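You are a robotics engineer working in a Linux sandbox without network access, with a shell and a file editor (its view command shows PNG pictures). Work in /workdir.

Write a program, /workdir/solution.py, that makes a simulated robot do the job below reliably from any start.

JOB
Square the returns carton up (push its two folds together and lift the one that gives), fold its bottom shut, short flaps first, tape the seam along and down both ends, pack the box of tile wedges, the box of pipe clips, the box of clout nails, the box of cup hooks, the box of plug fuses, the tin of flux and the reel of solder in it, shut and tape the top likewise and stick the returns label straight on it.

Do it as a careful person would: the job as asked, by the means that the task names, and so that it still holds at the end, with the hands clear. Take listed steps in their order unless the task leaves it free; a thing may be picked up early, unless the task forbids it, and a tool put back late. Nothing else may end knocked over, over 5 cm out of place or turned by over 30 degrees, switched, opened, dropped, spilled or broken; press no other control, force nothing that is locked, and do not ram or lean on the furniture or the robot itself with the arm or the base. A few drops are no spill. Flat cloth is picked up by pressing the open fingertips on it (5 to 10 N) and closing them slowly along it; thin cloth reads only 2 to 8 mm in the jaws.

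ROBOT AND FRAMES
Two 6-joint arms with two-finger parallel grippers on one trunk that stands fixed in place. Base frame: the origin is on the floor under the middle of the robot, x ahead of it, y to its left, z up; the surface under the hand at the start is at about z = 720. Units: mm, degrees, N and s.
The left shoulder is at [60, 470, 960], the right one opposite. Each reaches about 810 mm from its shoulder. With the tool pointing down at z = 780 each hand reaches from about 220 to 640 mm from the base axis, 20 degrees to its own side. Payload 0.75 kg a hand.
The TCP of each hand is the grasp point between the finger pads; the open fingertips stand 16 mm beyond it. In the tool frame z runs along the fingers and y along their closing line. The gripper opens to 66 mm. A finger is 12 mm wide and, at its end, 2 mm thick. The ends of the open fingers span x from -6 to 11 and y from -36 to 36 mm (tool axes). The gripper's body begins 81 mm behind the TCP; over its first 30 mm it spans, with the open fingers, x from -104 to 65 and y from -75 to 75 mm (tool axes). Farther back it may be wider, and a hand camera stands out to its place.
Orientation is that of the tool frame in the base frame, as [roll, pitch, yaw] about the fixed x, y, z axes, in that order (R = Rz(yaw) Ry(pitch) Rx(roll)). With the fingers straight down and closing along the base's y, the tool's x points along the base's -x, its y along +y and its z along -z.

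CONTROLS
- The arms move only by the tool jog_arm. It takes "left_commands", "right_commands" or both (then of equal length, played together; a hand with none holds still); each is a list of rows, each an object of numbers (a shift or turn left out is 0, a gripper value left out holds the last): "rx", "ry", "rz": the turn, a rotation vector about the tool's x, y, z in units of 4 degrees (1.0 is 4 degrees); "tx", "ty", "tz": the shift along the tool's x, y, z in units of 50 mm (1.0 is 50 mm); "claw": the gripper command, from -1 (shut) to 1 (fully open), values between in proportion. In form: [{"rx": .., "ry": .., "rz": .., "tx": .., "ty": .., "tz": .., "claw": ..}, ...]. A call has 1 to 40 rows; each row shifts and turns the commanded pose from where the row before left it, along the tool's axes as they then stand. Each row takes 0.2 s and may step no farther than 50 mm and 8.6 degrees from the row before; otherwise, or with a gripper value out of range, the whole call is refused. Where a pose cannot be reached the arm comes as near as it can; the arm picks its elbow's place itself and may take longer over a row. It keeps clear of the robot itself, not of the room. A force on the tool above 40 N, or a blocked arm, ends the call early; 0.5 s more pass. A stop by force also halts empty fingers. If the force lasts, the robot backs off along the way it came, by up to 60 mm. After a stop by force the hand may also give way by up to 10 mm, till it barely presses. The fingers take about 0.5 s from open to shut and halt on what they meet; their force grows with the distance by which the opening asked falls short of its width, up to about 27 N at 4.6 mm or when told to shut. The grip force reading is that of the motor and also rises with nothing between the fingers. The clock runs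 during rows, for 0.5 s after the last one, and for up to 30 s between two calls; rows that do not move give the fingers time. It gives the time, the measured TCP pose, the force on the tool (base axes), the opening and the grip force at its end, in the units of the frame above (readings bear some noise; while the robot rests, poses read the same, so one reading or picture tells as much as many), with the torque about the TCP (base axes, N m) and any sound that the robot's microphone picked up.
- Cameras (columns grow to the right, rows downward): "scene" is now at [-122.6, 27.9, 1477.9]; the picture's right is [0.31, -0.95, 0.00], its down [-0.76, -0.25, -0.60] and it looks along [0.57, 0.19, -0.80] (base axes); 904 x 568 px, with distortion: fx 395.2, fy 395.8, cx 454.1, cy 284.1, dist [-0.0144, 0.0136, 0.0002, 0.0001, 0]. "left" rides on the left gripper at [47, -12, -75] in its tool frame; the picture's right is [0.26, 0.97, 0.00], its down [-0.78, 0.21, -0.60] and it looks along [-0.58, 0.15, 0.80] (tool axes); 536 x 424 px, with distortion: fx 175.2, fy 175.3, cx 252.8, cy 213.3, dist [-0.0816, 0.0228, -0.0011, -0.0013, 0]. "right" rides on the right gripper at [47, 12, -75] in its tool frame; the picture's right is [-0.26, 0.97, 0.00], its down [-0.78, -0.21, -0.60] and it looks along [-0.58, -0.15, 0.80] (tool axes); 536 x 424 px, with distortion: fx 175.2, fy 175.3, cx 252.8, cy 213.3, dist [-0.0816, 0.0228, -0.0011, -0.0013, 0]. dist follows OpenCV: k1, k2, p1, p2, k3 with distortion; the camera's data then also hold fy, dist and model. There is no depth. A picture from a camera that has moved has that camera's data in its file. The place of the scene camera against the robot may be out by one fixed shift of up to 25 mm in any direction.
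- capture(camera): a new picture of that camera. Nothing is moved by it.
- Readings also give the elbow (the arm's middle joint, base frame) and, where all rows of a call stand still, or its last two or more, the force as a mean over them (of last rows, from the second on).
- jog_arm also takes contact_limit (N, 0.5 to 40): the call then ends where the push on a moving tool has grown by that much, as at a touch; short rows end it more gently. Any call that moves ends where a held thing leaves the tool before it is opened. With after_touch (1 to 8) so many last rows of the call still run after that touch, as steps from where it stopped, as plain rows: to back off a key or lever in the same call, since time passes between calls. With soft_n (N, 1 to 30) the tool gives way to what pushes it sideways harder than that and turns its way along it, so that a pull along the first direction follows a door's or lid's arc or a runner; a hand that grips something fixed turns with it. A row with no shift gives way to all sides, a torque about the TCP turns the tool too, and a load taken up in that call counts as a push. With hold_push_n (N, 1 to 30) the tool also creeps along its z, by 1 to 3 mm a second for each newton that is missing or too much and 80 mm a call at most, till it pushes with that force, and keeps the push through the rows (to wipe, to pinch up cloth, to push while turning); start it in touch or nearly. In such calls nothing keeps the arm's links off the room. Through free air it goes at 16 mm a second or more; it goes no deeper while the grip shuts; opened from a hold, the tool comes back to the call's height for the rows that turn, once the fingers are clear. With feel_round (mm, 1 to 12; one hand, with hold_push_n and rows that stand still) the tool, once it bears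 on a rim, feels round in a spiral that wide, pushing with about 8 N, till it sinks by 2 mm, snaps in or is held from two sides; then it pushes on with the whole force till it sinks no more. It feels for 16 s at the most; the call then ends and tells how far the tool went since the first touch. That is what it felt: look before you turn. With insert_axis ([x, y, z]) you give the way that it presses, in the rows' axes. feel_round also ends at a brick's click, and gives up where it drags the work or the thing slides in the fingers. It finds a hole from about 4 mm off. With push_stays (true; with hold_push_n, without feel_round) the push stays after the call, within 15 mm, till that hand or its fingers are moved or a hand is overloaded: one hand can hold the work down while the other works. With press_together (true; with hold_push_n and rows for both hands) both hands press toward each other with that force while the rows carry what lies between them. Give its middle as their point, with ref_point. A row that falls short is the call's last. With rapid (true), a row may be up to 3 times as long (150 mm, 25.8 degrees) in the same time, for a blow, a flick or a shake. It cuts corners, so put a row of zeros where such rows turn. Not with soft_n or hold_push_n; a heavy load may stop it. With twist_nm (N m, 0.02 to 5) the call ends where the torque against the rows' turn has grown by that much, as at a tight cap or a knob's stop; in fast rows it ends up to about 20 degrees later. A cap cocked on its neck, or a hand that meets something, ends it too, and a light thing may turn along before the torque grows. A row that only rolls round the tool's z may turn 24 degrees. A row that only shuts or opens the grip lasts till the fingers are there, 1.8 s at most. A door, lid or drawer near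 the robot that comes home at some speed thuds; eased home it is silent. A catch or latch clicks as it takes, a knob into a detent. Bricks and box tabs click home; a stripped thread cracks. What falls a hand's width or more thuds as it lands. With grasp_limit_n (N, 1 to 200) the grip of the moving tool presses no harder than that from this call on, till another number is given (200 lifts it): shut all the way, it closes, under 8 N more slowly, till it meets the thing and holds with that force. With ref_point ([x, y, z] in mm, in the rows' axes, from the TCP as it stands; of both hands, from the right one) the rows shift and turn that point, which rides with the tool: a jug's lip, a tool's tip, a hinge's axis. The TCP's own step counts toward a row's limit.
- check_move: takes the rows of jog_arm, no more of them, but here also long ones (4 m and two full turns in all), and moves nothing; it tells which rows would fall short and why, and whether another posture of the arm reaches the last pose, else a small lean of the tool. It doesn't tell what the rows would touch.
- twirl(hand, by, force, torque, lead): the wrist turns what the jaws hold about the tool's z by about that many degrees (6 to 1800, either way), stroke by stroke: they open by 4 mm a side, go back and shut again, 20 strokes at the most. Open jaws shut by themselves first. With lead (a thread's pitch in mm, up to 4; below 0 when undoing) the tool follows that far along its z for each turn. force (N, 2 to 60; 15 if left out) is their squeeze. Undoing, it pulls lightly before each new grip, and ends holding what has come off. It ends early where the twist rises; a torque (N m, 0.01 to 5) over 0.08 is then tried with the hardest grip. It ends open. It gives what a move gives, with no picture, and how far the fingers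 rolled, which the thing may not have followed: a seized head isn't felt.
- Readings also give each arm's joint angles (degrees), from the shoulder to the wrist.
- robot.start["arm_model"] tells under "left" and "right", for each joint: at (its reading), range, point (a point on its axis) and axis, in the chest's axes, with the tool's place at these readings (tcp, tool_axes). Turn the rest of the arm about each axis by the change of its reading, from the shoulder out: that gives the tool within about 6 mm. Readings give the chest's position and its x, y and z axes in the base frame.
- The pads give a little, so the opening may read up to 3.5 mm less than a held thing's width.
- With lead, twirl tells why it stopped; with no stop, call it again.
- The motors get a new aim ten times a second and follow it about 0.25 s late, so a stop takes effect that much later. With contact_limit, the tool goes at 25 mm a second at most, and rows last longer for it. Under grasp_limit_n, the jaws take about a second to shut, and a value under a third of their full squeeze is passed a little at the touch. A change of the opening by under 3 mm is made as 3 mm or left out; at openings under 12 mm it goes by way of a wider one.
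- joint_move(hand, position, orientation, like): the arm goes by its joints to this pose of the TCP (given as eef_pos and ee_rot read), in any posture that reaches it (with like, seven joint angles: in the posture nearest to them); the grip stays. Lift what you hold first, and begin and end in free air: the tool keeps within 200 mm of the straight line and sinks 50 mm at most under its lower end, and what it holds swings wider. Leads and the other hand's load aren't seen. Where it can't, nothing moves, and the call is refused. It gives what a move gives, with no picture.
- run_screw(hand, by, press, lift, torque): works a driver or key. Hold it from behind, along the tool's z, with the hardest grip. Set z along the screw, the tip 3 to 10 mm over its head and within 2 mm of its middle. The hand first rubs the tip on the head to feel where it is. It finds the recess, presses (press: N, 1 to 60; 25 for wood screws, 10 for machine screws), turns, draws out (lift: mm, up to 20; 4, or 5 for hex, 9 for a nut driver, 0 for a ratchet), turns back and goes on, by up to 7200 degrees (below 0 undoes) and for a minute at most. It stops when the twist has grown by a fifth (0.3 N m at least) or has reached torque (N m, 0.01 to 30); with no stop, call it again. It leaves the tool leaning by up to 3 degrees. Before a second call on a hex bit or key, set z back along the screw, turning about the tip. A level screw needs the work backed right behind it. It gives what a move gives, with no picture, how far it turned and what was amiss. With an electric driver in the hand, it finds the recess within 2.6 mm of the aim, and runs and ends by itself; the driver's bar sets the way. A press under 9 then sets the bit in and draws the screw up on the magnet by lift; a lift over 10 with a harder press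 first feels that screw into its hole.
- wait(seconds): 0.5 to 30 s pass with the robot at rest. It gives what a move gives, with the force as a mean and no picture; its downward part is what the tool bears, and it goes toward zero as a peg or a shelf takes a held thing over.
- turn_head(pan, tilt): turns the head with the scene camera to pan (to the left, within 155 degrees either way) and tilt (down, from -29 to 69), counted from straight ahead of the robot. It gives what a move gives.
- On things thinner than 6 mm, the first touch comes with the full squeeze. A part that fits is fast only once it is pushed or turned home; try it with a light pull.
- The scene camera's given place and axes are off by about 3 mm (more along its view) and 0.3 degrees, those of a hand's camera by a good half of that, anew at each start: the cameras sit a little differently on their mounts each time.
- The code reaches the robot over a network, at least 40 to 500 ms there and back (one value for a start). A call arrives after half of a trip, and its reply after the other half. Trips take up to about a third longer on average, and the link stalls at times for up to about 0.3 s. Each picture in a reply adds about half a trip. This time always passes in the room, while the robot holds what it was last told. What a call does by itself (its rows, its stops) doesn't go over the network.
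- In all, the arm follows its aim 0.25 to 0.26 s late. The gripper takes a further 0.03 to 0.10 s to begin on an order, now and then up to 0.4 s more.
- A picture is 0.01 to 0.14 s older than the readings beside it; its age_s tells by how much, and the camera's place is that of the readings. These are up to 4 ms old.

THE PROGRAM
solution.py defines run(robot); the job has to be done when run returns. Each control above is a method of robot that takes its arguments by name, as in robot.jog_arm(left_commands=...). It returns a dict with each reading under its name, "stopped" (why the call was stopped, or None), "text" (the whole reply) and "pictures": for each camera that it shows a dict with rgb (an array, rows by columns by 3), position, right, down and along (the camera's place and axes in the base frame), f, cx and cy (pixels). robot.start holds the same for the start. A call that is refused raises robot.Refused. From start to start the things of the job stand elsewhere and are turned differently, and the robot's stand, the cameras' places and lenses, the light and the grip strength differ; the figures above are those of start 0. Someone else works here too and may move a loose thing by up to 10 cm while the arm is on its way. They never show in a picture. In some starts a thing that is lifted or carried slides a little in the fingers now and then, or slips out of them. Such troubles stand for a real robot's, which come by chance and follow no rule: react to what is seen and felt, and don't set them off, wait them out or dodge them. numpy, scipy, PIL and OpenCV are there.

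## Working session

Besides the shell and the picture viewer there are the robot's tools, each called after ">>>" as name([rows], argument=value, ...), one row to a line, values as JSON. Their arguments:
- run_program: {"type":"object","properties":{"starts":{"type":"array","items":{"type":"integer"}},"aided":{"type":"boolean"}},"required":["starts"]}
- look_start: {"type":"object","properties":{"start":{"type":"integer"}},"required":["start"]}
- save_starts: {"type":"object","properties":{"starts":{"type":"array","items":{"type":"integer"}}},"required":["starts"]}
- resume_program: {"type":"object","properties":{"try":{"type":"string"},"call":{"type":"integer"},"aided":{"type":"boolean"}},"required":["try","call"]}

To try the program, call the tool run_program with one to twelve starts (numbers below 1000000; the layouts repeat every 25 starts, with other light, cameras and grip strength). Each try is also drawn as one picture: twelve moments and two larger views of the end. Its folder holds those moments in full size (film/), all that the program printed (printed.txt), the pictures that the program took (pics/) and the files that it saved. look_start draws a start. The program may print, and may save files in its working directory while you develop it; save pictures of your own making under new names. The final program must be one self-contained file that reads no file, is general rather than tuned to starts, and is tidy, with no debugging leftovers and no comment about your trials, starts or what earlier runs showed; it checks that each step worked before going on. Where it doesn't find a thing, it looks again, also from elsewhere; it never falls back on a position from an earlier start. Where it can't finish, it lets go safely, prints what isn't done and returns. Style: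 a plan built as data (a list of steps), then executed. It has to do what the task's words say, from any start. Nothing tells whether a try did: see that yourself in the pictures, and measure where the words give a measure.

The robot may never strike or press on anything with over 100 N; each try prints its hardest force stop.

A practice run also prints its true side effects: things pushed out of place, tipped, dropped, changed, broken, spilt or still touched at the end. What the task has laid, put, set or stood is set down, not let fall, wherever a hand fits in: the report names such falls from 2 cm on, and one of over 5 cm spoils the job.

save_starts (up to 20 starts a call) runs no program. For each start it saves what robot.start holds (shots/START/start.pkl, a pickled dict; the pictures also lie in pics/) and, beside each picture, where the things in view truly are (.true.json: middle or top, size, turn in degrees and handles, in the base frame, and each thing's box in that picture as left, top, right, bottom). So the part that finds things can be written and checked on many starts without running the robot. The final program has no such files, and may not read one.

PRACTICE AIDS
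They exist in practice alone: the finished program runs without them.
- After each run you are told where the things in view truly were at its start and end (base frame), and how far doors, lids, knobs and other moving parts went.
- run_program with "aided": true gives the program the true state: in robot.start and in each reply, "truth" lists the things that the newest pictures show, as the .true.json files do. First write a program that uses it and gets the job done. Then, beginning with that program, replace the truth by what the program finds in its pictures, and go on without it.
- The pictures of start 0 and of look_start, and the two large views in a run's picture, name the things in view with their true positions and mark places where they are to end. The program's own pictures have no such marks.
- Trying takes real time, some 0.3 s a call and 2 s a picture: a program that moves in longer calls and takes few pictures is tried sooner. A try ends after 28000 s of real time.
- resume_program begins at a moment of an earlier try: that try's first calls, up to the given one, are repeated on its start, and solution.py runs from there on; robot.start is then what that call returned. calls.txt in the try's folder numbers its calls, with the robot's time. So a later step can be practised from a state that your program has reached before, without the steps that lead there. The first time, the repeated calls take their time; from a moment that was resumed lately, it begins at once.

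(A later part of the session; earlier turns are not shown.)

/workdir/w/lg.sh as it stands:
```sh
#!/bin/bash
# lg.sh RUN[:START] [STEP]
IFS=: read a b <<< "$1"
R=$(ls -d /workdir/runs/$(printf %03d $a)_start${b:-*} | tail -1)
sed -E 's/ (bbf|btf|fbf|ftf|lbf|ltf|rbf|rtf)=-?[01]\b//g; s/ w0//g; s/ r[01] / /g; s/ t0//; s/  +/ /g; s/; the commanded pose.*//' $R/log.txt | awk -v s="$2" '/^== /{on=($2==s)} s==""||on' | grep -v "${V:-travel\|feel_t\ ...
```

```bash
cd /workdir; cat src/e_carton.py src/k_flaps.py
```

```text
# ---------------------------------------------------------------- the carton

HALF_LENGTH, HALF_WIDTH, BOARD, FLAP = 122.0, 87.0, 4.0, 86.0
BOTTOM_UP, UPRIGHT = 189.0, 105.0
NEAR, FAR, LEFT, RIGHT = 0, 180, -90, 90
SHORT, LONG = (NEAR, FAR), (LEFT, RIGHT)
HALF_TUBE = 137.0


class Tube:
    """The carton lying open-ended on a long wall. Its pose lies under that wall's middle, with x away from the robot.

    The short walls rise by an angle from the right: 0 is flat and 90 square."""

    def __init__(self, pose, angle):
        self.pose, self.angle = pose, angle

    def hull(self):
        c, s = cos_sin(self.angle)
        return block(self.pose, (-HALF_TUBE, -122 - 170 * max(c, 0), 0), (HALF_TUBE, 122 - 170 * min(c, 0), 10 + 168 * s))


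class Carton:
    """The standing carton. Its pose lies on the table under its middle, with x along the seam and toward the robot.

    An upper flap is named by the heading of its wall in those axes. Its fold is 0 upright and 90 shut."""

    def __init__(self, pose, top):
        self.pose, self.top = pose, top
        self.folds = dict.fromkeys(SHORT + LONG, 0.0)

    def hinge(self, flap):
        """Axes in the middle of a flap's crease: x outward, z up."""
        out, height = (HALF_LENGTH, self.top - 6) if flap in SHORT else (HALF_WIDTH, self.top - 2)
        return self.pose @ Pose(rot_z(flap) @ vec(out, 0, height), rot_z(flap))

    def flap(self, flap, fold):
        """Axes of a folded flap: x out of its outer face, z from the crease to its edge."""
        return self.hinge(flap) @ turned(rot_y(-fold))

    def flap_block(self, flap, fold=None):
        half = HALF_WIDTH - 4 if flap in SHORT else HALF_LENGTH - 1
        return block(self.flap(flap, self.folds[flap] if fold is None else fold), (-2, -half, 0), (2, half, FLAP))

    def walls(self):
        return [block(self.hinge(flap), (-2, -half, -self.top), (2, half, 0))
                for flaps, half in ((SHORT, HALF_WIDTH), (LONG, HALF_LENGTH)) for flap in flaps]

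    def blocks(self, but=()):
        return self.walls() + [self.flap_block(flap) for flap in self.folds if flap not in but]

    def body(self, above=0):
        return block(self.pose, (-HALF_LENGTH - 2, -HALF_WIDTH - 2, 0), (HALF_LENGTH + 2, HALF_WIDTH + 2, self.top + above))

    def hull(self):
        return self.body(max(FLAP * max(cos_sin(fold)[0], 0) for fold in self.folds.values()))


# ---------------------------------------------------------------- folding flaps

# A crease springs back by two fifths, so a short flap is tucked far in to stay out of the long flaps' way.
TUCKED, HELD, SPRUNG = 140, 105, 53


def flap_stations(carton, flap, way, blocks, along=0, later=()):
    """Shut fingers on a flap, for each fold, reach from the crease, gap and force of a way. They end clear of later blocks.

    Fingers that push an upright flap overhang it and bear on its edge. That presses the light carton down."""
    hinge = carton.hinge(flap)
    leans, tilts, rolls = family(range(-20, 61, 10), range(-60, 61, 10), range(0, 360, 90)).T
    R = hinge.R @ np.array([rot_x(tilt) @ rot_y(lean) @ DOWN @ rot_z(roll) for lean, tilt, roll in zip(leans, tilts, rolls)])
    stations, centring = [], 50 * (flap in LONG) * np.sin(np.radians(tilts))[:, None] * hinge.R[:, 1]
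    for fold, reach, gap, force in way:
        axes, board = carton.flap(flap, fold), [carton.flap_block(flap, fold)]
        avoid = [*carton.blocks(but=[flap]), *blocks, *(board if gap > 20 else ()), *(later if fold == way[-1][0] else ())]
        aside = way[-1][0] == 0 or flap in LONG and fold == 90
        steepest = 10 * (fold > 20) if flap == RIGHT else -10
        barred = leans > steepest if force and fold < 40 else (leans < (40 if flap == LEFT else 30)) & aside
        stations.append(Station(tips_at(axes @ (4 + gap, along, reach) + centring, R), SHUT, -force * axes.R[:, 0], avoid, board,
                                np.where(barred, np.inf, np.abs(tilts) / 100 + np.minimum(rolls, 1) * (way[-1][0] == TUCKED))))
    return stations


def folding(flap, last):
    """The way of fingers that fold a flap. Where the flap comes to lie on something, they end pressing the carton down."""
    reaches, forces = {90: ((55, 55), (3, 8, 9, 18)), HELD: ((60, 30), (2, 4.5, 7, 15)), TUCKED: ((64, 45), (2, 4.5, 5, 5.5))}[last]
    folds = [*range(0, 90, 15), *(np.linspace(90, last, 4) if flap in SHORT else (82, 90))]
    way = [(fold, np.interp(fold, (55, 100), reaches), 12 * (fold == 0), np.interp(fold, (0, 15, 82, last), forces)) for fold in folds]
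    return [(0, reaches[0], gap, 0) for gap in (55, 35)] + way


def check_folded(bench, side, flap, fold):
    """Feels whether a hand has got its flap as far as it should."""
    out, _, up = bench.carton.hinge(flap).local(bench.arms[side].pose @ (TIP * Z))
    if not -16 < math.degrees(math.atan2(4 - out, up)) % 360 - fold < (12 if flap in LONG else 25):
        raise Trouble('a flap does not go down')


def check_unmoved(bench, view):
    """Fingers that went their way have folded the flaps, unless the carton has gone with them."""
    before = bench.carton.pose
    bench.follow_carton(view)
    if norm(bench.carton.pose.p - before.p) > 30:
        raise Trouble('the carton has slid away from the fingers')


def fold_short_flaps(bench, last, along=0, later=()):
    """Tucks the near flap in and folds the far one, and holds them till their creases have set. Returns the hands' paths.

    Hands that sink between the long flaps sway a little, to slip off an edge that they may have met."""
    carton = bench.carton
    paths = with_room(bench, lambda blocks: bench.plan_both(
        flap_stations(carton, NEAR, folding(NEAR, TUCKED), blocks),
        flap_stations(carton, FAR, folding(FAR, last), blocks, along, later), turn=15))
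    bench.reach_for(*paths)
    bench.tread(paths, 1, -2, 6)
    bench.follow(6, **{path.side: [moved(path.side, path.knots[-3:-2], sway * carton.pose.R[:, 1])[0] for sway in (11, -11, 0)]
                       for path in paths[:1 + (last == TUCKED)]})
    bench.tread(paths, -2, None, 6)
    check_folded(bench, 'left', NEAR, TUCKED)
    check_folded(bench, 'right', FAR, last)
    bench.call('wait', seconds=26)
    return paths


def sweep(carton, flap):
    return [carton.flap_block(flap, fold) for fold in range(15, 91, 15)]


def fold_long_flap(bench, side, flap, places, later=()):
    """Folds a long flap at the first of some places along it where the hand has room. Returns the hand's path."""
    for along in places:
        with suppress(OutOfReach):
            path = bench.plan(side, flap_stations(bench.carton, flap, folding(flap, 90), bench.things(), along, later), turn=15)
            break
    else:
        raise OutOfReach(f'the {side} hand cannot get at its long flap')
    bench.reach_for(path)
    bench.tread([path], 1, None, 6)
    check_folded(bench, side, flap, 90)
    return path


def fold_long_flaps(bench, places, way_out):
    """The left hand folds its flap and holds the carton by it. The right one then takes a way out and folds the other."""
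    carton = bench.carton
    carton.folds.update(dict.fromkeys(SHORT, 90))
    left = fold_long_flap(bench, 'left', LEFT, places, sweep(carton, RIGHT))
    carton.folds[LEFT] = 90
    check_unmoved(bench, bench.capture('scene'))
    carton.folds[LEFT] = SPRUNG
    bench.follow(10, right=way_out)
    right = fold_long_flap(bench, 'right', RIGHT, (0, 25))
    carton.folds[RIGHT] = SPRUNG
    bench.call('wait', seconds=25)
    for path in (right, left):
        bench.retreat(path)
        bench.rest(path.side)
    check_unmoved(bench, bench.look())


def sight_flaps(bench):
    """Notes which of the long flaps have kept a fold."""
    carton, view = bench.carton, bench.look()
    seen = max((bench.sight_carton(view, shape=shape) for shape in family((0, SPRUNG), (0, SPRUNG))), key=lambda f: f.weight)
    carton.pose = seen.pose
    carton.folds.update({flap: SPRUNG * (fold > 25) for flap, fold in zip(LONG, seen.shape)})


def fold_bottom(bench):
    """The empty carton needs a finger behind it while the first long flap is pushed."""
    carton = bench.carton
    if carton.folds[NEAR]:
        sight_flaps(bench)
    keep_site(bench, 0)
    if not carton.folds[NEAR]:
        bench.retreat(*fold_short_flaps(bench, TUCKED))
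        carton.folds.update(dict.fromkeys(SHORT, 90))
        check_unmoved(bench, bench.look())
    backing = bench.plan('right', flap_stations(carton, RIGHT, [(0, 30, gap, 0) for gap in (45, 22, -1)], bench.things()))
    bench.reach_for(backing)
    bench.tread([backing], 1, None, 6)
    fold_long_flaps(bench, (0,), backing.knots[::-1])


def fold_top(bench):
    """Over the wares only the near short flap can be tucked in; the far one is held down till a long flap covers it.

    That flap is pushed close to the hold, or the carton would swing round it."""
    carton, way_out = bench.carton, []
    if carton.folds[NEAR]:
        sight_flaps(bench)
    keep_site(bench, 2)
    if not carton.folds[LEFT] and not carton.folds[RIGHT]:
        near, far = fold_short_flaps(bench, HELD, -35, sweep(carton, LEFT))
        bench.retreat(near)
        way_out = slack(far.knots[-1:])
        for shift in ((0, 0, 35), (-5, 10, 25), (-5, 10, 30), (0, 10, 30)):
            way_out += moved('right', way_out[-1:], carton.pose.R @ shift)
    fold_long_flaps(bench, (-45, -30, -15, 0), way_out)


def check_flaps(bench):
    sight_flaps(bench)
    if not all(bench.carton.folds.values()):
        raise Trouble('a long flap has not kept its fold')


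# ---------------------------------------------------------------- moving the carton between both hands

def squeezing_paths(bench, blocks, height, start, way, force):
    """Open fingertips press on both long walls and take the axes between them from a start along a way."""
    hull = bench.carton.hull()
    moments = [(start, 35, 0), (start, 10, 0), *((axes, 0, force) for axes in (start, *way)), (way[-1], 10, 0), (way[-1], 35, 0)]
    slopes, rolls = family(range(-50, 51, 10), (0, 180)).T

    def stations(s):
        R = np.array([rot_x(s * slope) @ frame(-s * Y, y=X) @ rot_z(roll) for slope, roll in zip(slopes, rolls)])
        return [Station(axes @ tips_at((0, s * (HALF_WIDTH + 2 + gap), 0), R), OPEN, -s * push * axes.R[:, 1], blocks + [TOP],
                        [Block(axes.ahead(hull.half[2] - height), hull.half)], np.abs(slopes) / 60)
                for axes, gap, push in moments]

    return bench.plan_both(stations(-1), stations(1), turn=26 if len(way) > 4 else None)


def turn_over(bench):
    carton, site, height = bench.carton, work_sites(bench)[1], 105

    def paths_for(blocks):
        start, end = carton.pose.shifted(height * Z), site.shifted((carton.top - height) * Z)
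        plans = []
        for sense in (1, -1):
            way = [start.shifted(up * Z) for up in (40, 80)]
            way += [carton.pose.toward(site, angle / 180) @ Pose(215 * Z, rot_y(sense * angle)) for angle in range(0, 181, 15)]
            way += [end @ Pose(up * Z, rot_y(180)) for up in (90, 50, 15, -2)]
            with suppress(OutOfReach):
                plans.append(squeezing_paths(bench, blocks, height, start, way, 12))
        if not plans:
            raise OutOfReach('the hands cannot turn the carton over')
        return min(plans, key=lambda paths: sum(path.cost for path in paths))

    if carton.top == UPRIGHT:
        return keep_site(bench, 1)
    bench.review()
    make_room(bench, ground(Carton(site, UPRIGHT).body(), 15))
    paths = with_room(bench, paths_for)
    bench.reach_for(*paths)
    bench.tread(paths, 1, None, 10, 4)
    bench.carton = Carton(site, UPRIGHT)
    bench.reserved = joined(ground(bench.carton.body(), 35), *(ground(box, 45) for box in bench.gun.blocks()))


def draw(bench, goal):
    """Draws the open carton along its seam, with the fingertips inside its far wall."""
    start = bench.carton.pose
    leans, tilts, rolls = family(range(25, 51, 5), range(-24, 25, 8), (0, 180)).T
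    R = np.array([rot_x(tilt) @ rot_y(lean) @ PLUMB @ rot_z(roll) for lean, tilt, roll in zip(leans, tilts, rolls)])
    way = [(-85, 215, 0), (-85, 150, 0), (-98, 86, 0), (-114, 86, 6)]
    stations = []
    for pose, (x, z, force) in zip([start] * 4 + [goal] * 4, way + way[::-1]):
        there = Carton(pose, UPRIGHT)
        avoid = [there.flap_block(flap) for flap in (NEAR, *LONG)] if force else there.blocks()
        stations.append(Station(pose @ tips_at((x, 0, z), R), 40, -force * pose.R[:, 0], avoid + bench.things(), there.blocks(),
                                np.abs(tilts) / 30))
    side = min(SIDES, key=lambda side: bench.rate(side, stations).min())
    path = bench.plan(side, stations)
    bench.reach_for(path)
    bench.tread([path], 1, None, 8)
    bench.carton.pose = goal
    bench.follow_carton(bench.look())


def slide(bench, site):
    """Slides the carton between both hands. Bottom up and empty, a firm squeeze would skew it; full, it slips lengthwise."""
    carton = bench.carton
    height, force = (75, 14) if carton.top == UPRIGHT else (120, 4)
    make_room(bench, joined(*(ground(Carton(carton.pose.toward(site, f), UPRIGHT).body(), 5) for f in (0.5, 1))))
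    along = carton.pose.local(site.p)[0]
    if along < -20 and carton.top == UPRIGHT and not any(carton.folds.values()):
        with suppress(OutOfReach):
            draw(bench, carton.pose @ slid(along, 0, 0))
    start, end = carton.pose.shifted(height * Z), site.shifted(height * Z)
    paths = with_room(bench, lambda blocks: squeezing_paths(bench, blocks, height, start, [start.toward(end, 0.5), end], force))
    bench.reach_for(*paths)
    bench.tread(paths, 1, None, 8, 4)
    carton.pose = site


def off_site(bench, number, leeway):
    site, pose = work_sites(bench)[number], bench.carton.pose
    return norm(site.p - pose.p) > leeway or site.angle_to(pose) > leeway / 3


def keep_site(bench, number, *things):
    """Looks at the table, and slides the carton to one of its sites unless it stands there."""
    bench.review(*things)
    if off_site(bench, number, 27):
        slide(bench, work_sites(bench)[number])
        bench.review(*things)


def check_site(bench, number):
    bench.review()
    if off_site(bench, number, 45):
        raise Trouble('the carton does not stand where it should')
```

```bash
cd /workdir; w/lg.sh 97:142 16 | head -70; w/lg.sh 97:142 15 | tail
```

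```text
== 16 fold the top shut n=296 t=889 cpu=68
 [297s] C 446,21,772 y-28 t90 bw=92
 carton 415,-57,152 -> 415,-56,151 q0.86
302 fold_short_flaps L 353,-14,829 e 6,5,3 F 7,-8,3 R 461,-121,823 e -17,10,-13 r3 F -6,0,3
303 fold_short_flaps L 347,-13,822 e 1,6,-4 F -4,6,5
304 fold_short_flaps L 336,-9,805 e 0,4,2 F 7,-8,1 R 468,-126,817 e -13,6,-14 r2 F -8,0,8
306 fold_top L 259,32,901 e 1,3,2 F 3,-6,0
308 fold_long_flap L 488,-1,802 e 21,36,-37 r5 F -3,10,3
!! fold the top shut: a flap does not go down
 [313s] C 430,-23,772 y-25 t90 bw=90 rtf=75
 carton 415,-56,151 -> 402,-97,158 20,-8 q0.68
 carton 415,-56,151 -> 399,-102,156 11,47 q0.61
 carton 415,-56,151 -> 399,-100,157 34,-5 q0.66
 carton 415,-56,151 -> 400,-102,156 11,125 q0.73
 [314s] C 430,-23,772 y-25 t90 bw=90 rtf=75
 carton 400,-102,156 -> 399,-104,156 q0.42
 carton 400,-102,156 -> 358,-96,161 q0.43
 carton 400,-102,156 -> 399,-105,156 q0.43
 carton 400,-102,156 -> 396,-105,157 q0.42
 carton 400,-102,156 -> 351,-96,162 q0.16
!! fold the top shut: the carton does not look as it should
 [315s] C 430,-23,772 y-25 t90 bw=90 rtf=75
 carton 400,-102,156 -> 400,-102,155 11,0 q0.71
 carton 400,-102,156 -> 399,-102,155 11,54 q0.63
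 carton 400,-102,156 -> 400,-101,156 95,-1 q0.76
 carton 400,-102,156 -> 399,-102,156 11,137 q0.72
 [316s] C 430,-23,772 y-25 t90 bw=90 rtf=75
 carton 400,-102,155 -> 397,-105,157 q0.49
 carton 400,-102,155 -> 396,-107,159 q0.51
 carton 400,-102,155 -> 399,-103,156 q0.49
 carton 400,-102,155 -> 397,-104,157 q0.49
 carton 400,-102,155 -> 353,-92,160 q0.10
!! fold the top shut: the carton does not look as it should
 [317s] C 430,-23,772 y-25 t90 bw=90 rtf=75
 carton 400,-102,155 -> 400,-102,155 11,0 q0.72
 carton 400,-102,155 -> 401,-102,155 11,56 q0.63
 carton 400,-102,155 -> 400,-102,155 59,0 q0.68
 carton 400,-102,155 -> 399,-101,155 11,136 q0.72
 [318s] C 430,-23,772 y-25 t90 bw=90 rtf=75
 carton 400,-102,155 -> 397,-103,157 q0.49
 carton 400,-102,155 -> 406,-110,159 q0.45
 carton 400,-102,155 -> 396,-105,158 q0.51
 carton 400,-102,155 -> 397,-103,157 q0.49
 carton 400,-102,155 -> 339,-109,154 q0.05
!! fold the top shut: the carton does not look as it should
 [319s] C 430,-23,772 y-25 t90 bw=90 rtf=75
 carton 400,-102,155 -> 400,-102,155 11,-1 q0.72
 carton 400,-102,155 -> 400,-102,155 11,57 q0.63
 carton 400,-102,155 -> 400,-102,155 63,0 q0.68
 carton 400,-102,155 -> 400,-102,155 11,156 q0.72
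 [320s] C 430,-23,772 y-25 t90 bw=90 rtf=75
 carton 400,-102,155 -> 397,-104,157 q0.50
 carton 400,-102,155 -> 413,-79,174 q0.29
 carton 400,-102,155 -> 399,-103,156 q0.49
 carton 400,-102,155 -> 397,-103,157 q0.49
 carton 400,-102,155 -> 328,-126,152 q0.00
!! fold the top shut: the carton does not look as it should
!! FAILED at 16
 [281s] C 398,73,772 y-24 t90
 carton 371,-7,157 -> 372,-7,157 q0.81
285 draw R 488,-58,947 e -2,0,2 F 0,1,-2 w40
 [287s] C 463,47,772 y-26 t90
 carton 423,-29,157 -> 435,-31,154 q0.82
292 slide L 475,68,800 e -1,3,-5 F 4,-2,-1 w66 R 346,-176,800 e -1,3,3 F 2,1,-2 w66
 [295s] C 446,21,772 y-28 t90 bw=92
 carton 412,-55,152 -> 415,-56,152 q0.86
 [296s] C 446,21,772 y-28 t90 bw=92
 carton 415,-56,152 -> 415,-57,152 q0.86
```

```bash
cd /workdir; cat w/z.py; cat w/lib.py; ls runs/097_start142 | tr '\n' ' ' | cut -c1-1500; ls runs/097_start142/film
```

```text
# z.py RUN[:start] cols px width point|gun|left|right pats... : upright zoomed views -> w/m.jpg ; a pat like 5:216 switches the start
exec(open('/workdir/w/lib.py').read())
def zoom(v,P,width,px,g=0.7):
    d=unit(P-v.pose.p); r=unit(np.cross(d,Z)); dn=np.cross(d,r); a=np.linspace(-width/2,width/2,px)[:,None]
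    im=sample(v.rgb,v.project(grid(P,a*r,a*dn)),cv2.INTER_CUBIC)[:,:,::-1]; im=(255*(im/255.)**g).astype(np.uint8).copy()
    cv2.putText(im,f'{v.n}{v.camera[0]}',(3,14),0,0.5,(0,255,255),1); return im
if __name__=='__main__':
    run,cols,px,width,pt=sys.argv[1],int(sys.argv[2]),int(sys.argv[3]),float(sys.argv[4]),sys.argv[5]; rig=fakerig(); ims=[]
    rn,_,st=run.partition(':')
    for pat in sys.argv[6:]:
        if ':' in pat: st,pat=pat.split(':')
        d=f'/workdir/runs/{int(rn):03d}_start{st}' if st else int(rn)
        for v in getviews(rig,d,'%03d_*'%int(pat) if pat.isdigit() else pat):
            if pt.startswith('gun'):
                P=rig.right.true_pose(v.joints['right'])@tips_at((60,0,-22),rot_y(-32)@DOWN).inverse()@(225,-24,0)
            elif pt in SIDES: P=rig.arms[pt].true_pose(v.joints[pt])@(0,0,16)
            else: P=vec(*map(float,pt.split(',')))
            ims.append(zoom(v,P,width,px))
    tile(ims,cols)
import glob,pickle,sys,os
for f in sorted(glob.glob('/workdir/src/[a-z]_*.py')): exec(compile(open(f).read(),f,'exec'))
np.set_printoptions(linewidth=200,suppress=True,precision=2)
def rundir(run): return run if isinstance(run,str) else sorted(glob.glob(f'/workdir/runs/{int(run):03d}_*'))[-1]
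def recs(run):
    f=open(rundir(run)+'/rec.pk','rb')
    while True:
        try: yield pickle.load(f)
        except EOFError: return
class _R: pass
def fakerig(start=None):
    r=_R(); r.start=start or pickle.load(open('/workdir/shots/7/start.pkl','rb')); return Rig(r)
def getview(rig,f):
    x=pickle.load(open(f,'rb'))
    for a in rig.arms.values(): a.read(x['read'])
    if 'cal' in x and not getattr(rig,'own',0): rig.left.zero,rig.left.base,rig.left.mount,rig.right.zero,rig.right.base,rig.right.mount,rig.head_shift,rig.head_mount=x['cal']
    rig.whites.update(x.get('whites',{}))
    v=View(rig,f[:-4].split('_')[-1],x['pic']); v.truth={t['name']:t for t in x['truth'] or []}; v.n=int(os.path.basename(f)[1:].split('_')[0]); v.read=x['read']; return v
def getviews(rig,run,pat='*'): return [getview(rig,f) for f in sorted(glob.glob(f'{rundir(run)}/c{pat}.pkl'))]
def tile(ims,cols,f='/workdir/w/m.jpg'):
    H=max(i.shape[0] for i in ims); W=max(i.shape[1] for i in ims); ims=[cv2.copyMakeBorder(i,0,H-i.shape[0],0,W-i.shape[1],0) for i in ims]
    while len(ims)%cols: ims.append(ims[0]*0)
    im=np.vstack([np.hstack(ims[i:i+cols]) for i in range(0,len(ims),cols)]); cv2.imwrite(f,im); print(im.shape)
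c006_scene.pkl c008_left.pkl c010_left.pkl c012_left.pkl c014_left.pkl c016_left.pkl c018_left.pkl c020_left.pkl c022_left.pkl c024_left.pkl c026_left.pkl c028_left.pkl c030_left.pkl c033_right.pkl c035_right.pkl c037_right.pkl c039_right.pkl c041_right.pkl c043_right.pkl c045_right.pkl c047_right.pkl c049_right.pkl c051_right.pkl c053_right.pkl c055_right.pkl c057_scene.pkl c058_scene.pkl c059_scene.pkl c062_left.pkl c071_scene.pkl c072_scene.pkl c073_scene.pkl c074_scene.pkl c075_scene.pkl c076_scene.pkl c077_scene.pkl c098_scene.pkl c101_left.pkl c103_scene.pkl c113_scene.pkl c114_scene.pkl c126_scene.pkl c131_scene.pkl c140_scene.pkl c141_scene.pkl c142_scene.pkl c148_right.pkl c151_right.pkl c155_scene.pkl c178_scene.pkl c179_scene.pkl c189_scene.pkl c190_scene.pkl c192_left.pkl c201_scene.pkl c202_scene.pkl c205_left.pkl c215_scene.pkl c216_scene.pkl c219_left.pkl c228_scene.pkl c229_scene.pkl c232_left.pkl c241_scene.pkl c242_scene.pkl c245_left.pkl c254_scene.pkl c255_scene.pkl c258_left.pkl c267_scene.pkl c268_scene.pkl c271_left.pkl c280_scene.pkl c281_scene.pkl c287_scene.pkl c295_scene.pkl c296_scene.pkl c297_scene.pkl c313_scene.pkl c314_scene.pkl c315_scene.pkl c316_scene.pkl c317_scene.pkl c318_scene.pkl c319_scene.pkl c320_scene.pkl calls.txt film film.png log.txt pics printed.txt solution.py state00.pk state01.pk state02.pk state03.pk state04.pk state05.pk state06.pk state07.pk state08.pk state09.pk state10.pk state11.pk state12.pk state13.pk state14.pk state
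00_0s.png
01_107s.png
02_204s.png
03_392s.png
04_523s.png
05_642s.png
06_748s.png
07_841s.png
08_889s.png
09_986s.png
10_988s.png
11_989s.png
```

```bash
cd /workdir; python3 w/z.py 97:142 2 600 480 420,-60,800 297 313; sed -n 297,316p runs/097_start142/calls.txt | cut -c1-200; V=zzzz w/lg.sh 97:142 16 | sed -n 1,22p
```

```text
(600, 1200, 3)
297 889.7 s capture
298 897.2 s jog_arm
299 898.4 s jog_arm
300 903.1 s jog_arm
301 904.4 s jog_arm
302 911.2 s jog_arm
303 913.5 s jog_arm
304 915.3 s jog_arm
305 942.0 s wait
306 947.0 s jog_arm
307 953.7 s jog_arm
308 961.4 s jog_arm
309 968.7 s jog_arm
310 973.4 s jog_arm
311 981.9 s jog_arm
312 985.5 s jog_arm
313 985.6 s capture
314 986.2 s capture
315 986.7 s capture
316 987.3 s capture
== 16 fold the top shut n=296 t=889 cpu=68
 [297s] C 446,21,772 y-28 t90 bw=92
 carton 415,-57,152 -> 415,-56,151 q0.86
298 travel L 259,29,899 e 1,0,1 F -2,3,1 w66
299 grip L 259,28,899 e 1,-1,0 F 0,1,1
300 travel R 550,-175,893 e -3,0,-1 F -5,-3,0 w66
301 grip R 551,-174,894 e -2,1,-1 F -5,-3,-1
302 fold_short_flaps L 353,-14,829 e 6,5,3 F 7,-8,3 R 461,-121,823 e -17,10,-13 r3 F -6,0,3
303 fold_short_flaps L 347,-13,822 e 1,6,-4 F -4,6,5
304 fold_short_flaps L 336,-9,805 e 0,4,2 F 7,-8,1 R 468,-126,817 e -13,6,-14 r2 F -8,0,8
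306 fold_top L 259,32,901 e 1,3,2 F 3,-6,0
307 travel L 520,55,889 e -1,2,-4 F -3,2,0
308 fold_long_flap L 488,-1,802 e 21,36,-37 r5 F -3,10,3
!! fold the top shut: a flap does not go down
309 back_out R 551,-174,893 e -3,1,-2 F -6,-4,0
310 travel R 312,-461,1053 e -1,2,-1 F 4,0,1
311 back_out L 519,53,893 e -2,1,0 F 7,-7,-1
312 travel L 318,471,1051 e 1,2,-1 F 3,0,1
 [313s] C 430,-23,772 y-25 t90 bw=90 rtf=75
 carton 415,-56,151 -> 402,-97,158 20,-8 q0.68
 carton 415,-56,151 -> 399,-102,156 11,47 q0.61
 carton 415,-56,151 -> 399,-100,157 34,-5 q0.66
```

View /workdir/w/m.jpg

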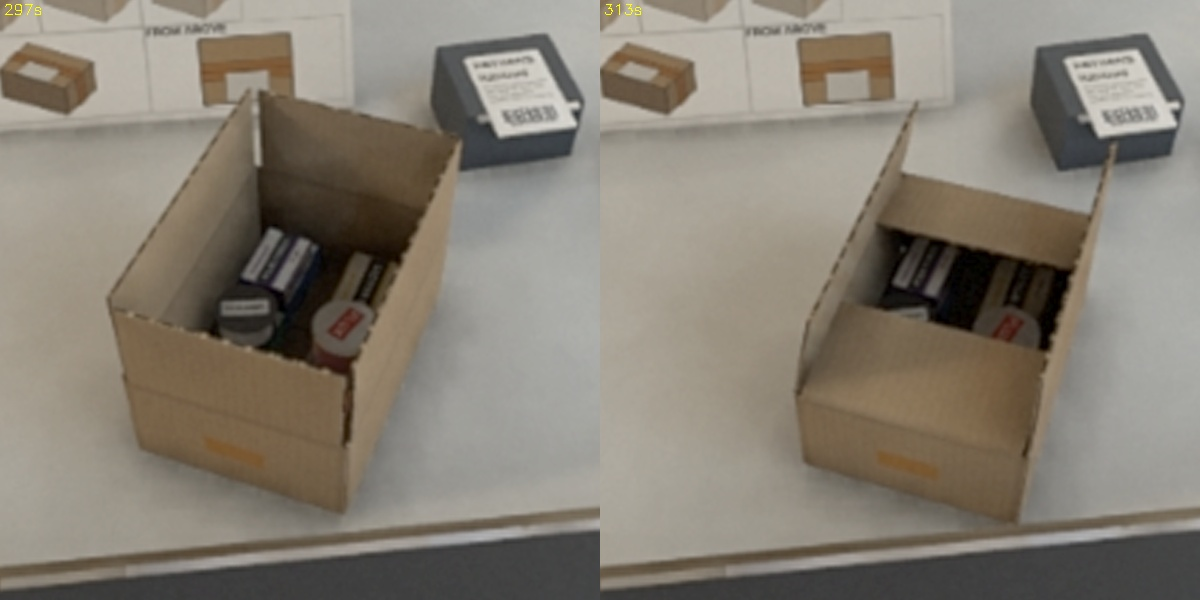

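```bash
cd /workdir; for s in 135 137 138 140 143 146 147 148 149; do echo -n "$s:"; w/lg.sh 97:$s 16 | grep -m1 -o '\[[0-9]*s\]' | tr -d '[]s'; done > /tmp/a.txt; cat /tmp/a.txt | tr '\n' ' '; python3 w/z.py 97:142 4 300 260 330,-10,790 297 $(cat /tmp/a.txt) ; w/lg.sh 97:142 6
```

```text
135:341 137:318 138:298 140:334 143:330 146:325 147:395 148:324 149:344 (900, 1200, 3)
== 6 tape the bottom n=141 t=445 cpu=57
 [142s] C 410,14,856 y160 t90 bbf=53 bw=92 lbf=89 lw=88
 carton 382,-65,160 -> 382,-65,160 q0.86
145 tape L 281,-30,925 e 0,-1,3 F 0,-1,19 w66
 hand sees tape gun q0.69 463,-505,3 -> 464,-506,3 err 8,-2,0
 hand sees tape gun q0.58 464,-506,3 -> 464,-505,5 err 8,-1,2
152 take_gun R 514,-502,743 e 0,1,3 F -6,0,8 w50
154 take_gun R 536,-503,809 e -2,1,0 F 2,2,-7 w22
 [155s] bbf=90 bw=92 fbf=90 rbf=94 rw=88
157 tape R 542,-111,1038 e -2,3,0 F 10,2,-4 w22 heard:rip
159 tape R 347,-43,1073 e -2,1,-4 F 0,-3,3 w22 heard:snap, rip, rip heard:rip
160 tape L 281,-30,925 e 0,-1,3 F -1,2,9 w66
161 tape L 280,-27,961 e -1,1,-1 F 0,0,-3 w66
162 tape L 276,48,972 e 0,1,-1 F 1,-4,-1
164 tape L 429,2,926 e 2,-1,3 F 1,-1,22
166 tape R 118,39,1013 e -4,1,3 F -7,2,-1 w22 heard:rip, rip, rip, rip, rip heard:rip
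168 tape R 151,29,1124 e 0,1,0 F 0,2,-7 w22 heard:rip, snap
169 tape L 429,4,959 e 1,1,-1 F 1,0,-2
173 put_back R 514,-500,743 e 1,3,3 F 0,0,-1 w22
174 put_back R 513,-500,742 e 0,2,3 F 0,0,2 w22
176 put_back R 501,-502,816 e -4,1,-1 F 4,-1,-3 w50
 [178s] C 410,14,856 y161 t90 bbf=90 bw=92 lbf=90 lw=88
 carton 382,-65,160 -> 382,-66,161 q0.86
 cover 1.00
```

View /workdir/w/m.jpg

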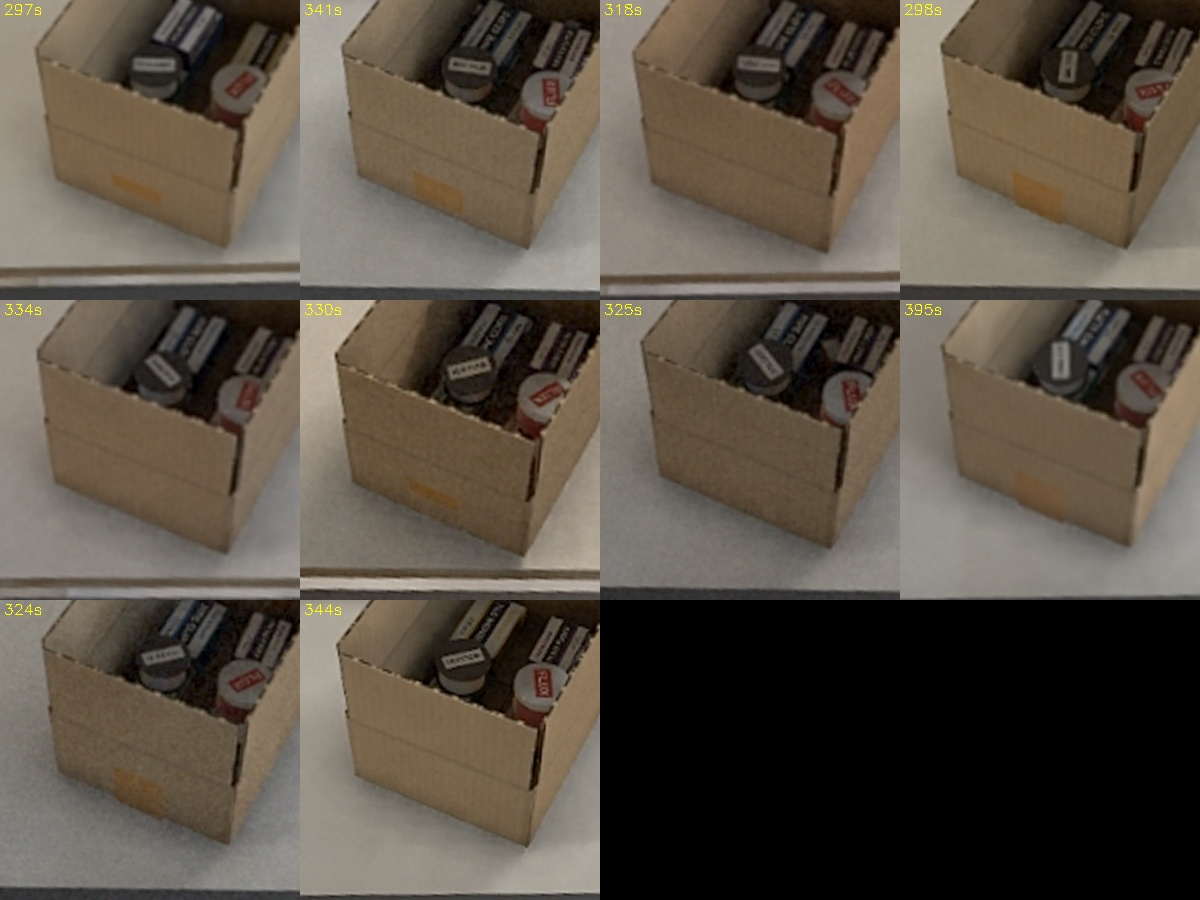

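```bash
cd /workdir; cat src/l_tape.py
```

```text
# ---------------------------------------------------------------- taping

def gun_grip(lean):
    """The tool in the gun's axes. Lifted, the gun sinks till its handle bears on the hand."""
    return tips_at((60, 0, 7), rot_y(-lean) @ DOWN)


ROLLER, GUN_HOLD = vec(235.3, -33.5, GUN_LIFT), gun_grip(36)
GUN_BALLS = np.array([[u, 0, 0, 17] for u in range(-50, 80, 20)]
                     + [[133 + 29 * c, 25 + 29 * s, 0, 25] for c, s in map(cos_sin, range(0, 360, 30))]
                     + [[u, v, w, 12] for u, v in ((190, -15), (205, -15), (235, -33)) for w in (-17, 0, 17)], float)
GUN_LOAD = Load(np.column_stack([GUN_HOLD.local(GUN_BALLS[:, :3] + GUN_LIFT * Z), GUN_BALLS[:, 3]]), 4.5,
                GUN_HOLD.local((130, 10, GUN_LIFT)), GUN_HOLD.local(ROLLER), GUN_HOLD.R.T @ Z)
# The knots of the tape's way at which the roller has met the far wall, has left it, holds the flaps and meets the near wall.
ON_FAR_WALL, ON_TOP, HOLDING, ON_NEAR_WALL = 3, 10, 15, 35


def roller_station(carton, blocks, x, z, slopes, push=(0, 0), like=None, sway=(0,)):
    """The gun with its roller on the seam's line, z above the top, and its nose down by one of some slopes."""
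    slopes, rolls, yaws = family(slopes, sway, sway).T
    R = np.array([rot_z(yaw) @ rot_x(roll) @ rot_y(-slope) @ frame(Y, x=-X) for slope, roll, yaw in zip(slopes, rolls, yaws)])
    cost = (np.abs(rolls) + np.abs(yaws)) / 6 + (np.abs(slopes - like) / 20 if like else 0)
    return Station(carton.pose @ Pose(vec(x, 0, carton.top + z) - R @ ROLLER, R) @ GUN_HOLD, SHUT,
                   carton.pose.R @ vec(push[0], 0, push[1]), blocks, [carton.body()], cost)


def tape_stations(carton, blocks, depth):
    """Up the far wall from a depth, along the top, down the near wall, and there the blade tipped into the tape."""
    at, steep, flat = partial(roller_station, carton, blocks), range(80, 96, 5), range(22, 39, 4)
    way = [at(-136 - gap, -depth, steep, (force, 0), 88) for gap, force in ((25, 0), (8, 0), (0, 6))]
    way += [at(-136, -down, steep, (6, 0), 85) for down in (30, 15, 5)]
    way += [at(-124 - 12 * c, 12 * s, range(70, 91, 5), (3, -2 * s), 80) for c, s in map(cos_sin, (0, 30, 60, 90))]
    way += [at(x, 12, range(22, 86, 4), (1.5, -min(9, (x + 132) / 4.5)), 55, range(-8, 9, 4)) for x in range(-114, 115, 12)]
    way += [at(x, z, flat, push, 28) for x, z, push in (
        (130, 12, (2, -5)), (148, 10, (3, -1)), (150, -5, (2, -2)), (140, -15, (0, -2)), (137, -20, (-7, -2)),
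        (137, -32, (-7, -2)), (137, -depth, (-7, -2)))]
    for slope in (42, 50, 56, 61):
        c, s = cos_sin(slope)
        way.append(at(125 + max(12, 24.5 * s - 11 * c), -depth, (slope,), (-5, 0)))
    return way + [at(x, z, (58,)) for x, z in ((145, -depth), (172, -depth), (175, 40))]


def straddle_stations(carton, blocks):
    """The open left jaws press both long flaps shut at the near end."""
    leans, yaws, rolls = family(range(30, 61, 10), range(-30, 1, 10), (0, 180)).T
    R = carton.pose.R @ np.array([rot_z(yaw) @ rot_y(lean) @ DOWN @ rot_z(roll) for lean, yaw, roll in zip(leans, yaws, rolls)])
    return [Station(tips_at(carton.pose @ (95, 0, carton.top + up), R), OPEN, -force * Z, blocks, carton.walls(), np.abs(yaws) / 60)
            for up, force in ((80, 0), (44, 2), (20, 14), (3, 14))]


def steady_stations(carton, blocks):
    """The shut left fingertips hold the carton down beside the seam."""
    leans, yaws, rolls = family((30, 45, 60), range(-120, -29, 30), (0, 180)).T
    R = carton.pose.R @ np.array([rot_z(yaw) @ rot_y(lean) @ DOWN @ rot_z(roll) for lean, yaw, roll in zip(leans, yaws, rolls)])
    return [Station(tips_at(carton.pose @ (-20, -68, carton.top + up), R), SHUT, -force * Z, blocks, carton.walls(),
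                    np.abs(leans - 50) / 40 + np.abs(yaws + 90) / 60) for up, force in ((40, 0), (8, 0), (3, 14))]


def take_gun(bench):
    """Just above the handle the hand sees too little of the gun to place it, so it looks from farther off first."""
    gun, arm = bench.gun, bench.right
    gun.pose = bench.confirm(gun, bench.peek('right', gun.pose @ gun.middle))
    heights = (70, 50, 30, 15, 0)
    down = bench.plan('right', [swivelled(gun.pose @ gun_grip(34), up * Z, 50, bench.things(gun)) for up in heights])
    bench.reach_for(down)
    bench.confirm(gun, bench.capture('right'))
    bench.tread([down], 1, None, 12)
    bench.grip(right=SHUT)
    if not 16 < arm.width < 27:
        raise Trouble('the grip has missed the tape gun')
    arm.load, arm.held = GUN_LOAD, Held(gun, bench.gun_home @ GUN_HOLD, bench.gun_home, arm.width)
    gun.pose = None
    lift = [moved('right', [Knot(knot.q)], up * (RISE - Z))[0] for knot, up in zip(down.knots, heights)]
    bench.follow(12, right=lift[::-1])


def felt(bench, knots, axis):
    """The right hand's further knots, shifted by how far along an axis the roller has met the carton from where it should."""
    arm = bench.right
    miss = (arm.pose @ GUN_LOAD.point - arm.goal @ GUN_LOAD.point) @ axis
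    return moved('right', knots, 0.8 * np.clip(miss, -10, 10) * axis)


def tape(bench):
    carton = bench.carton
    keep_site(bench, 0 if carton.top == BOTTOM_UP else 2, bench.gun)
    seam, blocks = carton.pose.R[:, 0], bench.things(bench.gun)
    stations = tape_stations(carton, blocks, 56 if carton.top == BOTTOM_UP else 43)
    run = bench.plan('right', stations, turn=11, beside=[None], load=GUN_LOAD)
    first, second = (bench.swept('right', knots, GUN_LOAD) for knots in (run.knots[:HOLDING], run.knots[HOLDING - 1:]))
    press = bench.plan('left', straddle_stations(carton, blocks), beside=[None, None, None, first])
    steady = bench.plan('left', steady_stations(carton, blocks), beside=[second])
    folds = dict(carton.folds)
    bench.reach_for(press)
    bench.tread([press], 1, None, 8)
    carton.folds.update(dict.fromkeys(LONG, 90))
    try:
        take_gun(bench)
        bench.reach_for(run)
        bench.heard = ''
        bench.tread([run], 1, ON_FAR_WALL, 5, 3)
        bench.follow(5, 3, right=felt(bench, run.knots[ON_FAR_WALL:ON_TOP], seam) + run.knots[ON_TOP:HOLDING])
        if 'rip' not in bench.heard:
            raise Trouble('the tape has not caught on the carton')
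    except Trouble:
        carton.folds = folds
        raise
    for way in (bench.left.goal, bench.left.goal.shifted(40 * Z),
                Way(bench.left.goal.shifted(carton.pose.R @ (30, -70, 50)), SHUT)):
        bench.move(left=way)
    bench.reach_for(steady)
    bench.tread([steady], 1, None, 8)
    bench.tread([run], HOLDING, ON_NEAR_WALL, 6, 3)
    bench.follow(5, 3, right=felt(bench, run.knots[ON_NEAR_WALL:], seam))
    bench.retreat(steady)
    bench.rest('left')
    put_back(bench, 'right')


def tape_cover(view, origin, along, across):
    """The share of a line on the carton along which the picture is more orange than to both sides of it."""
    def tint(offsets):
        samples = Samples(view, origin + along[:, None] + np.array(offsets)[:, None] * across)
        return np.median(samples.red - samples.blue, 1)

    return np.mean(tint(range(-12, 13, 4)) > np.maximum(tint(range(-66, -37, 4)), tint(range(38, 67, 4))) + 0.1)


def check_tape(bench):
    carton, view = bench.carton, bench.look()
    bench.follow_carton(view)
    seam, across = carton.pose.R[:, 0], carton.pose.R[:, 1]
    if tape_cover(view, carton.pose @ (0, 0, carton.top), np.arange(-108, 109, 6)[:, None] * seam, across) < 0.9:
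        carton.folds.update(dict.fromkeys(LONG, SPRUNG))
        raise Trouble('the tape does not cover the seam')


def gun_misplaced(bench):
    gun = bench.gun
    return norm(gun.pose @ gun.middle - bench.gun_home @ gun.middle) > 28 or gun.pose.angle_to(bench.gun_home) > 16


def settle_gun(bench):
    """Sets the gun in its place once more if it has come to lie off it."""
    bench.find_again(bench.gun, bench.look())
    if gun_misplaced(bench):
        take_gun(bench)
        put_back(bench, 'right')


def check_gun(bench):
    bench.find_again(bench.gun, bench.look())
    if gun_misplaced(bench):
        raise Trouble('the tape gun is not back in its place')
```

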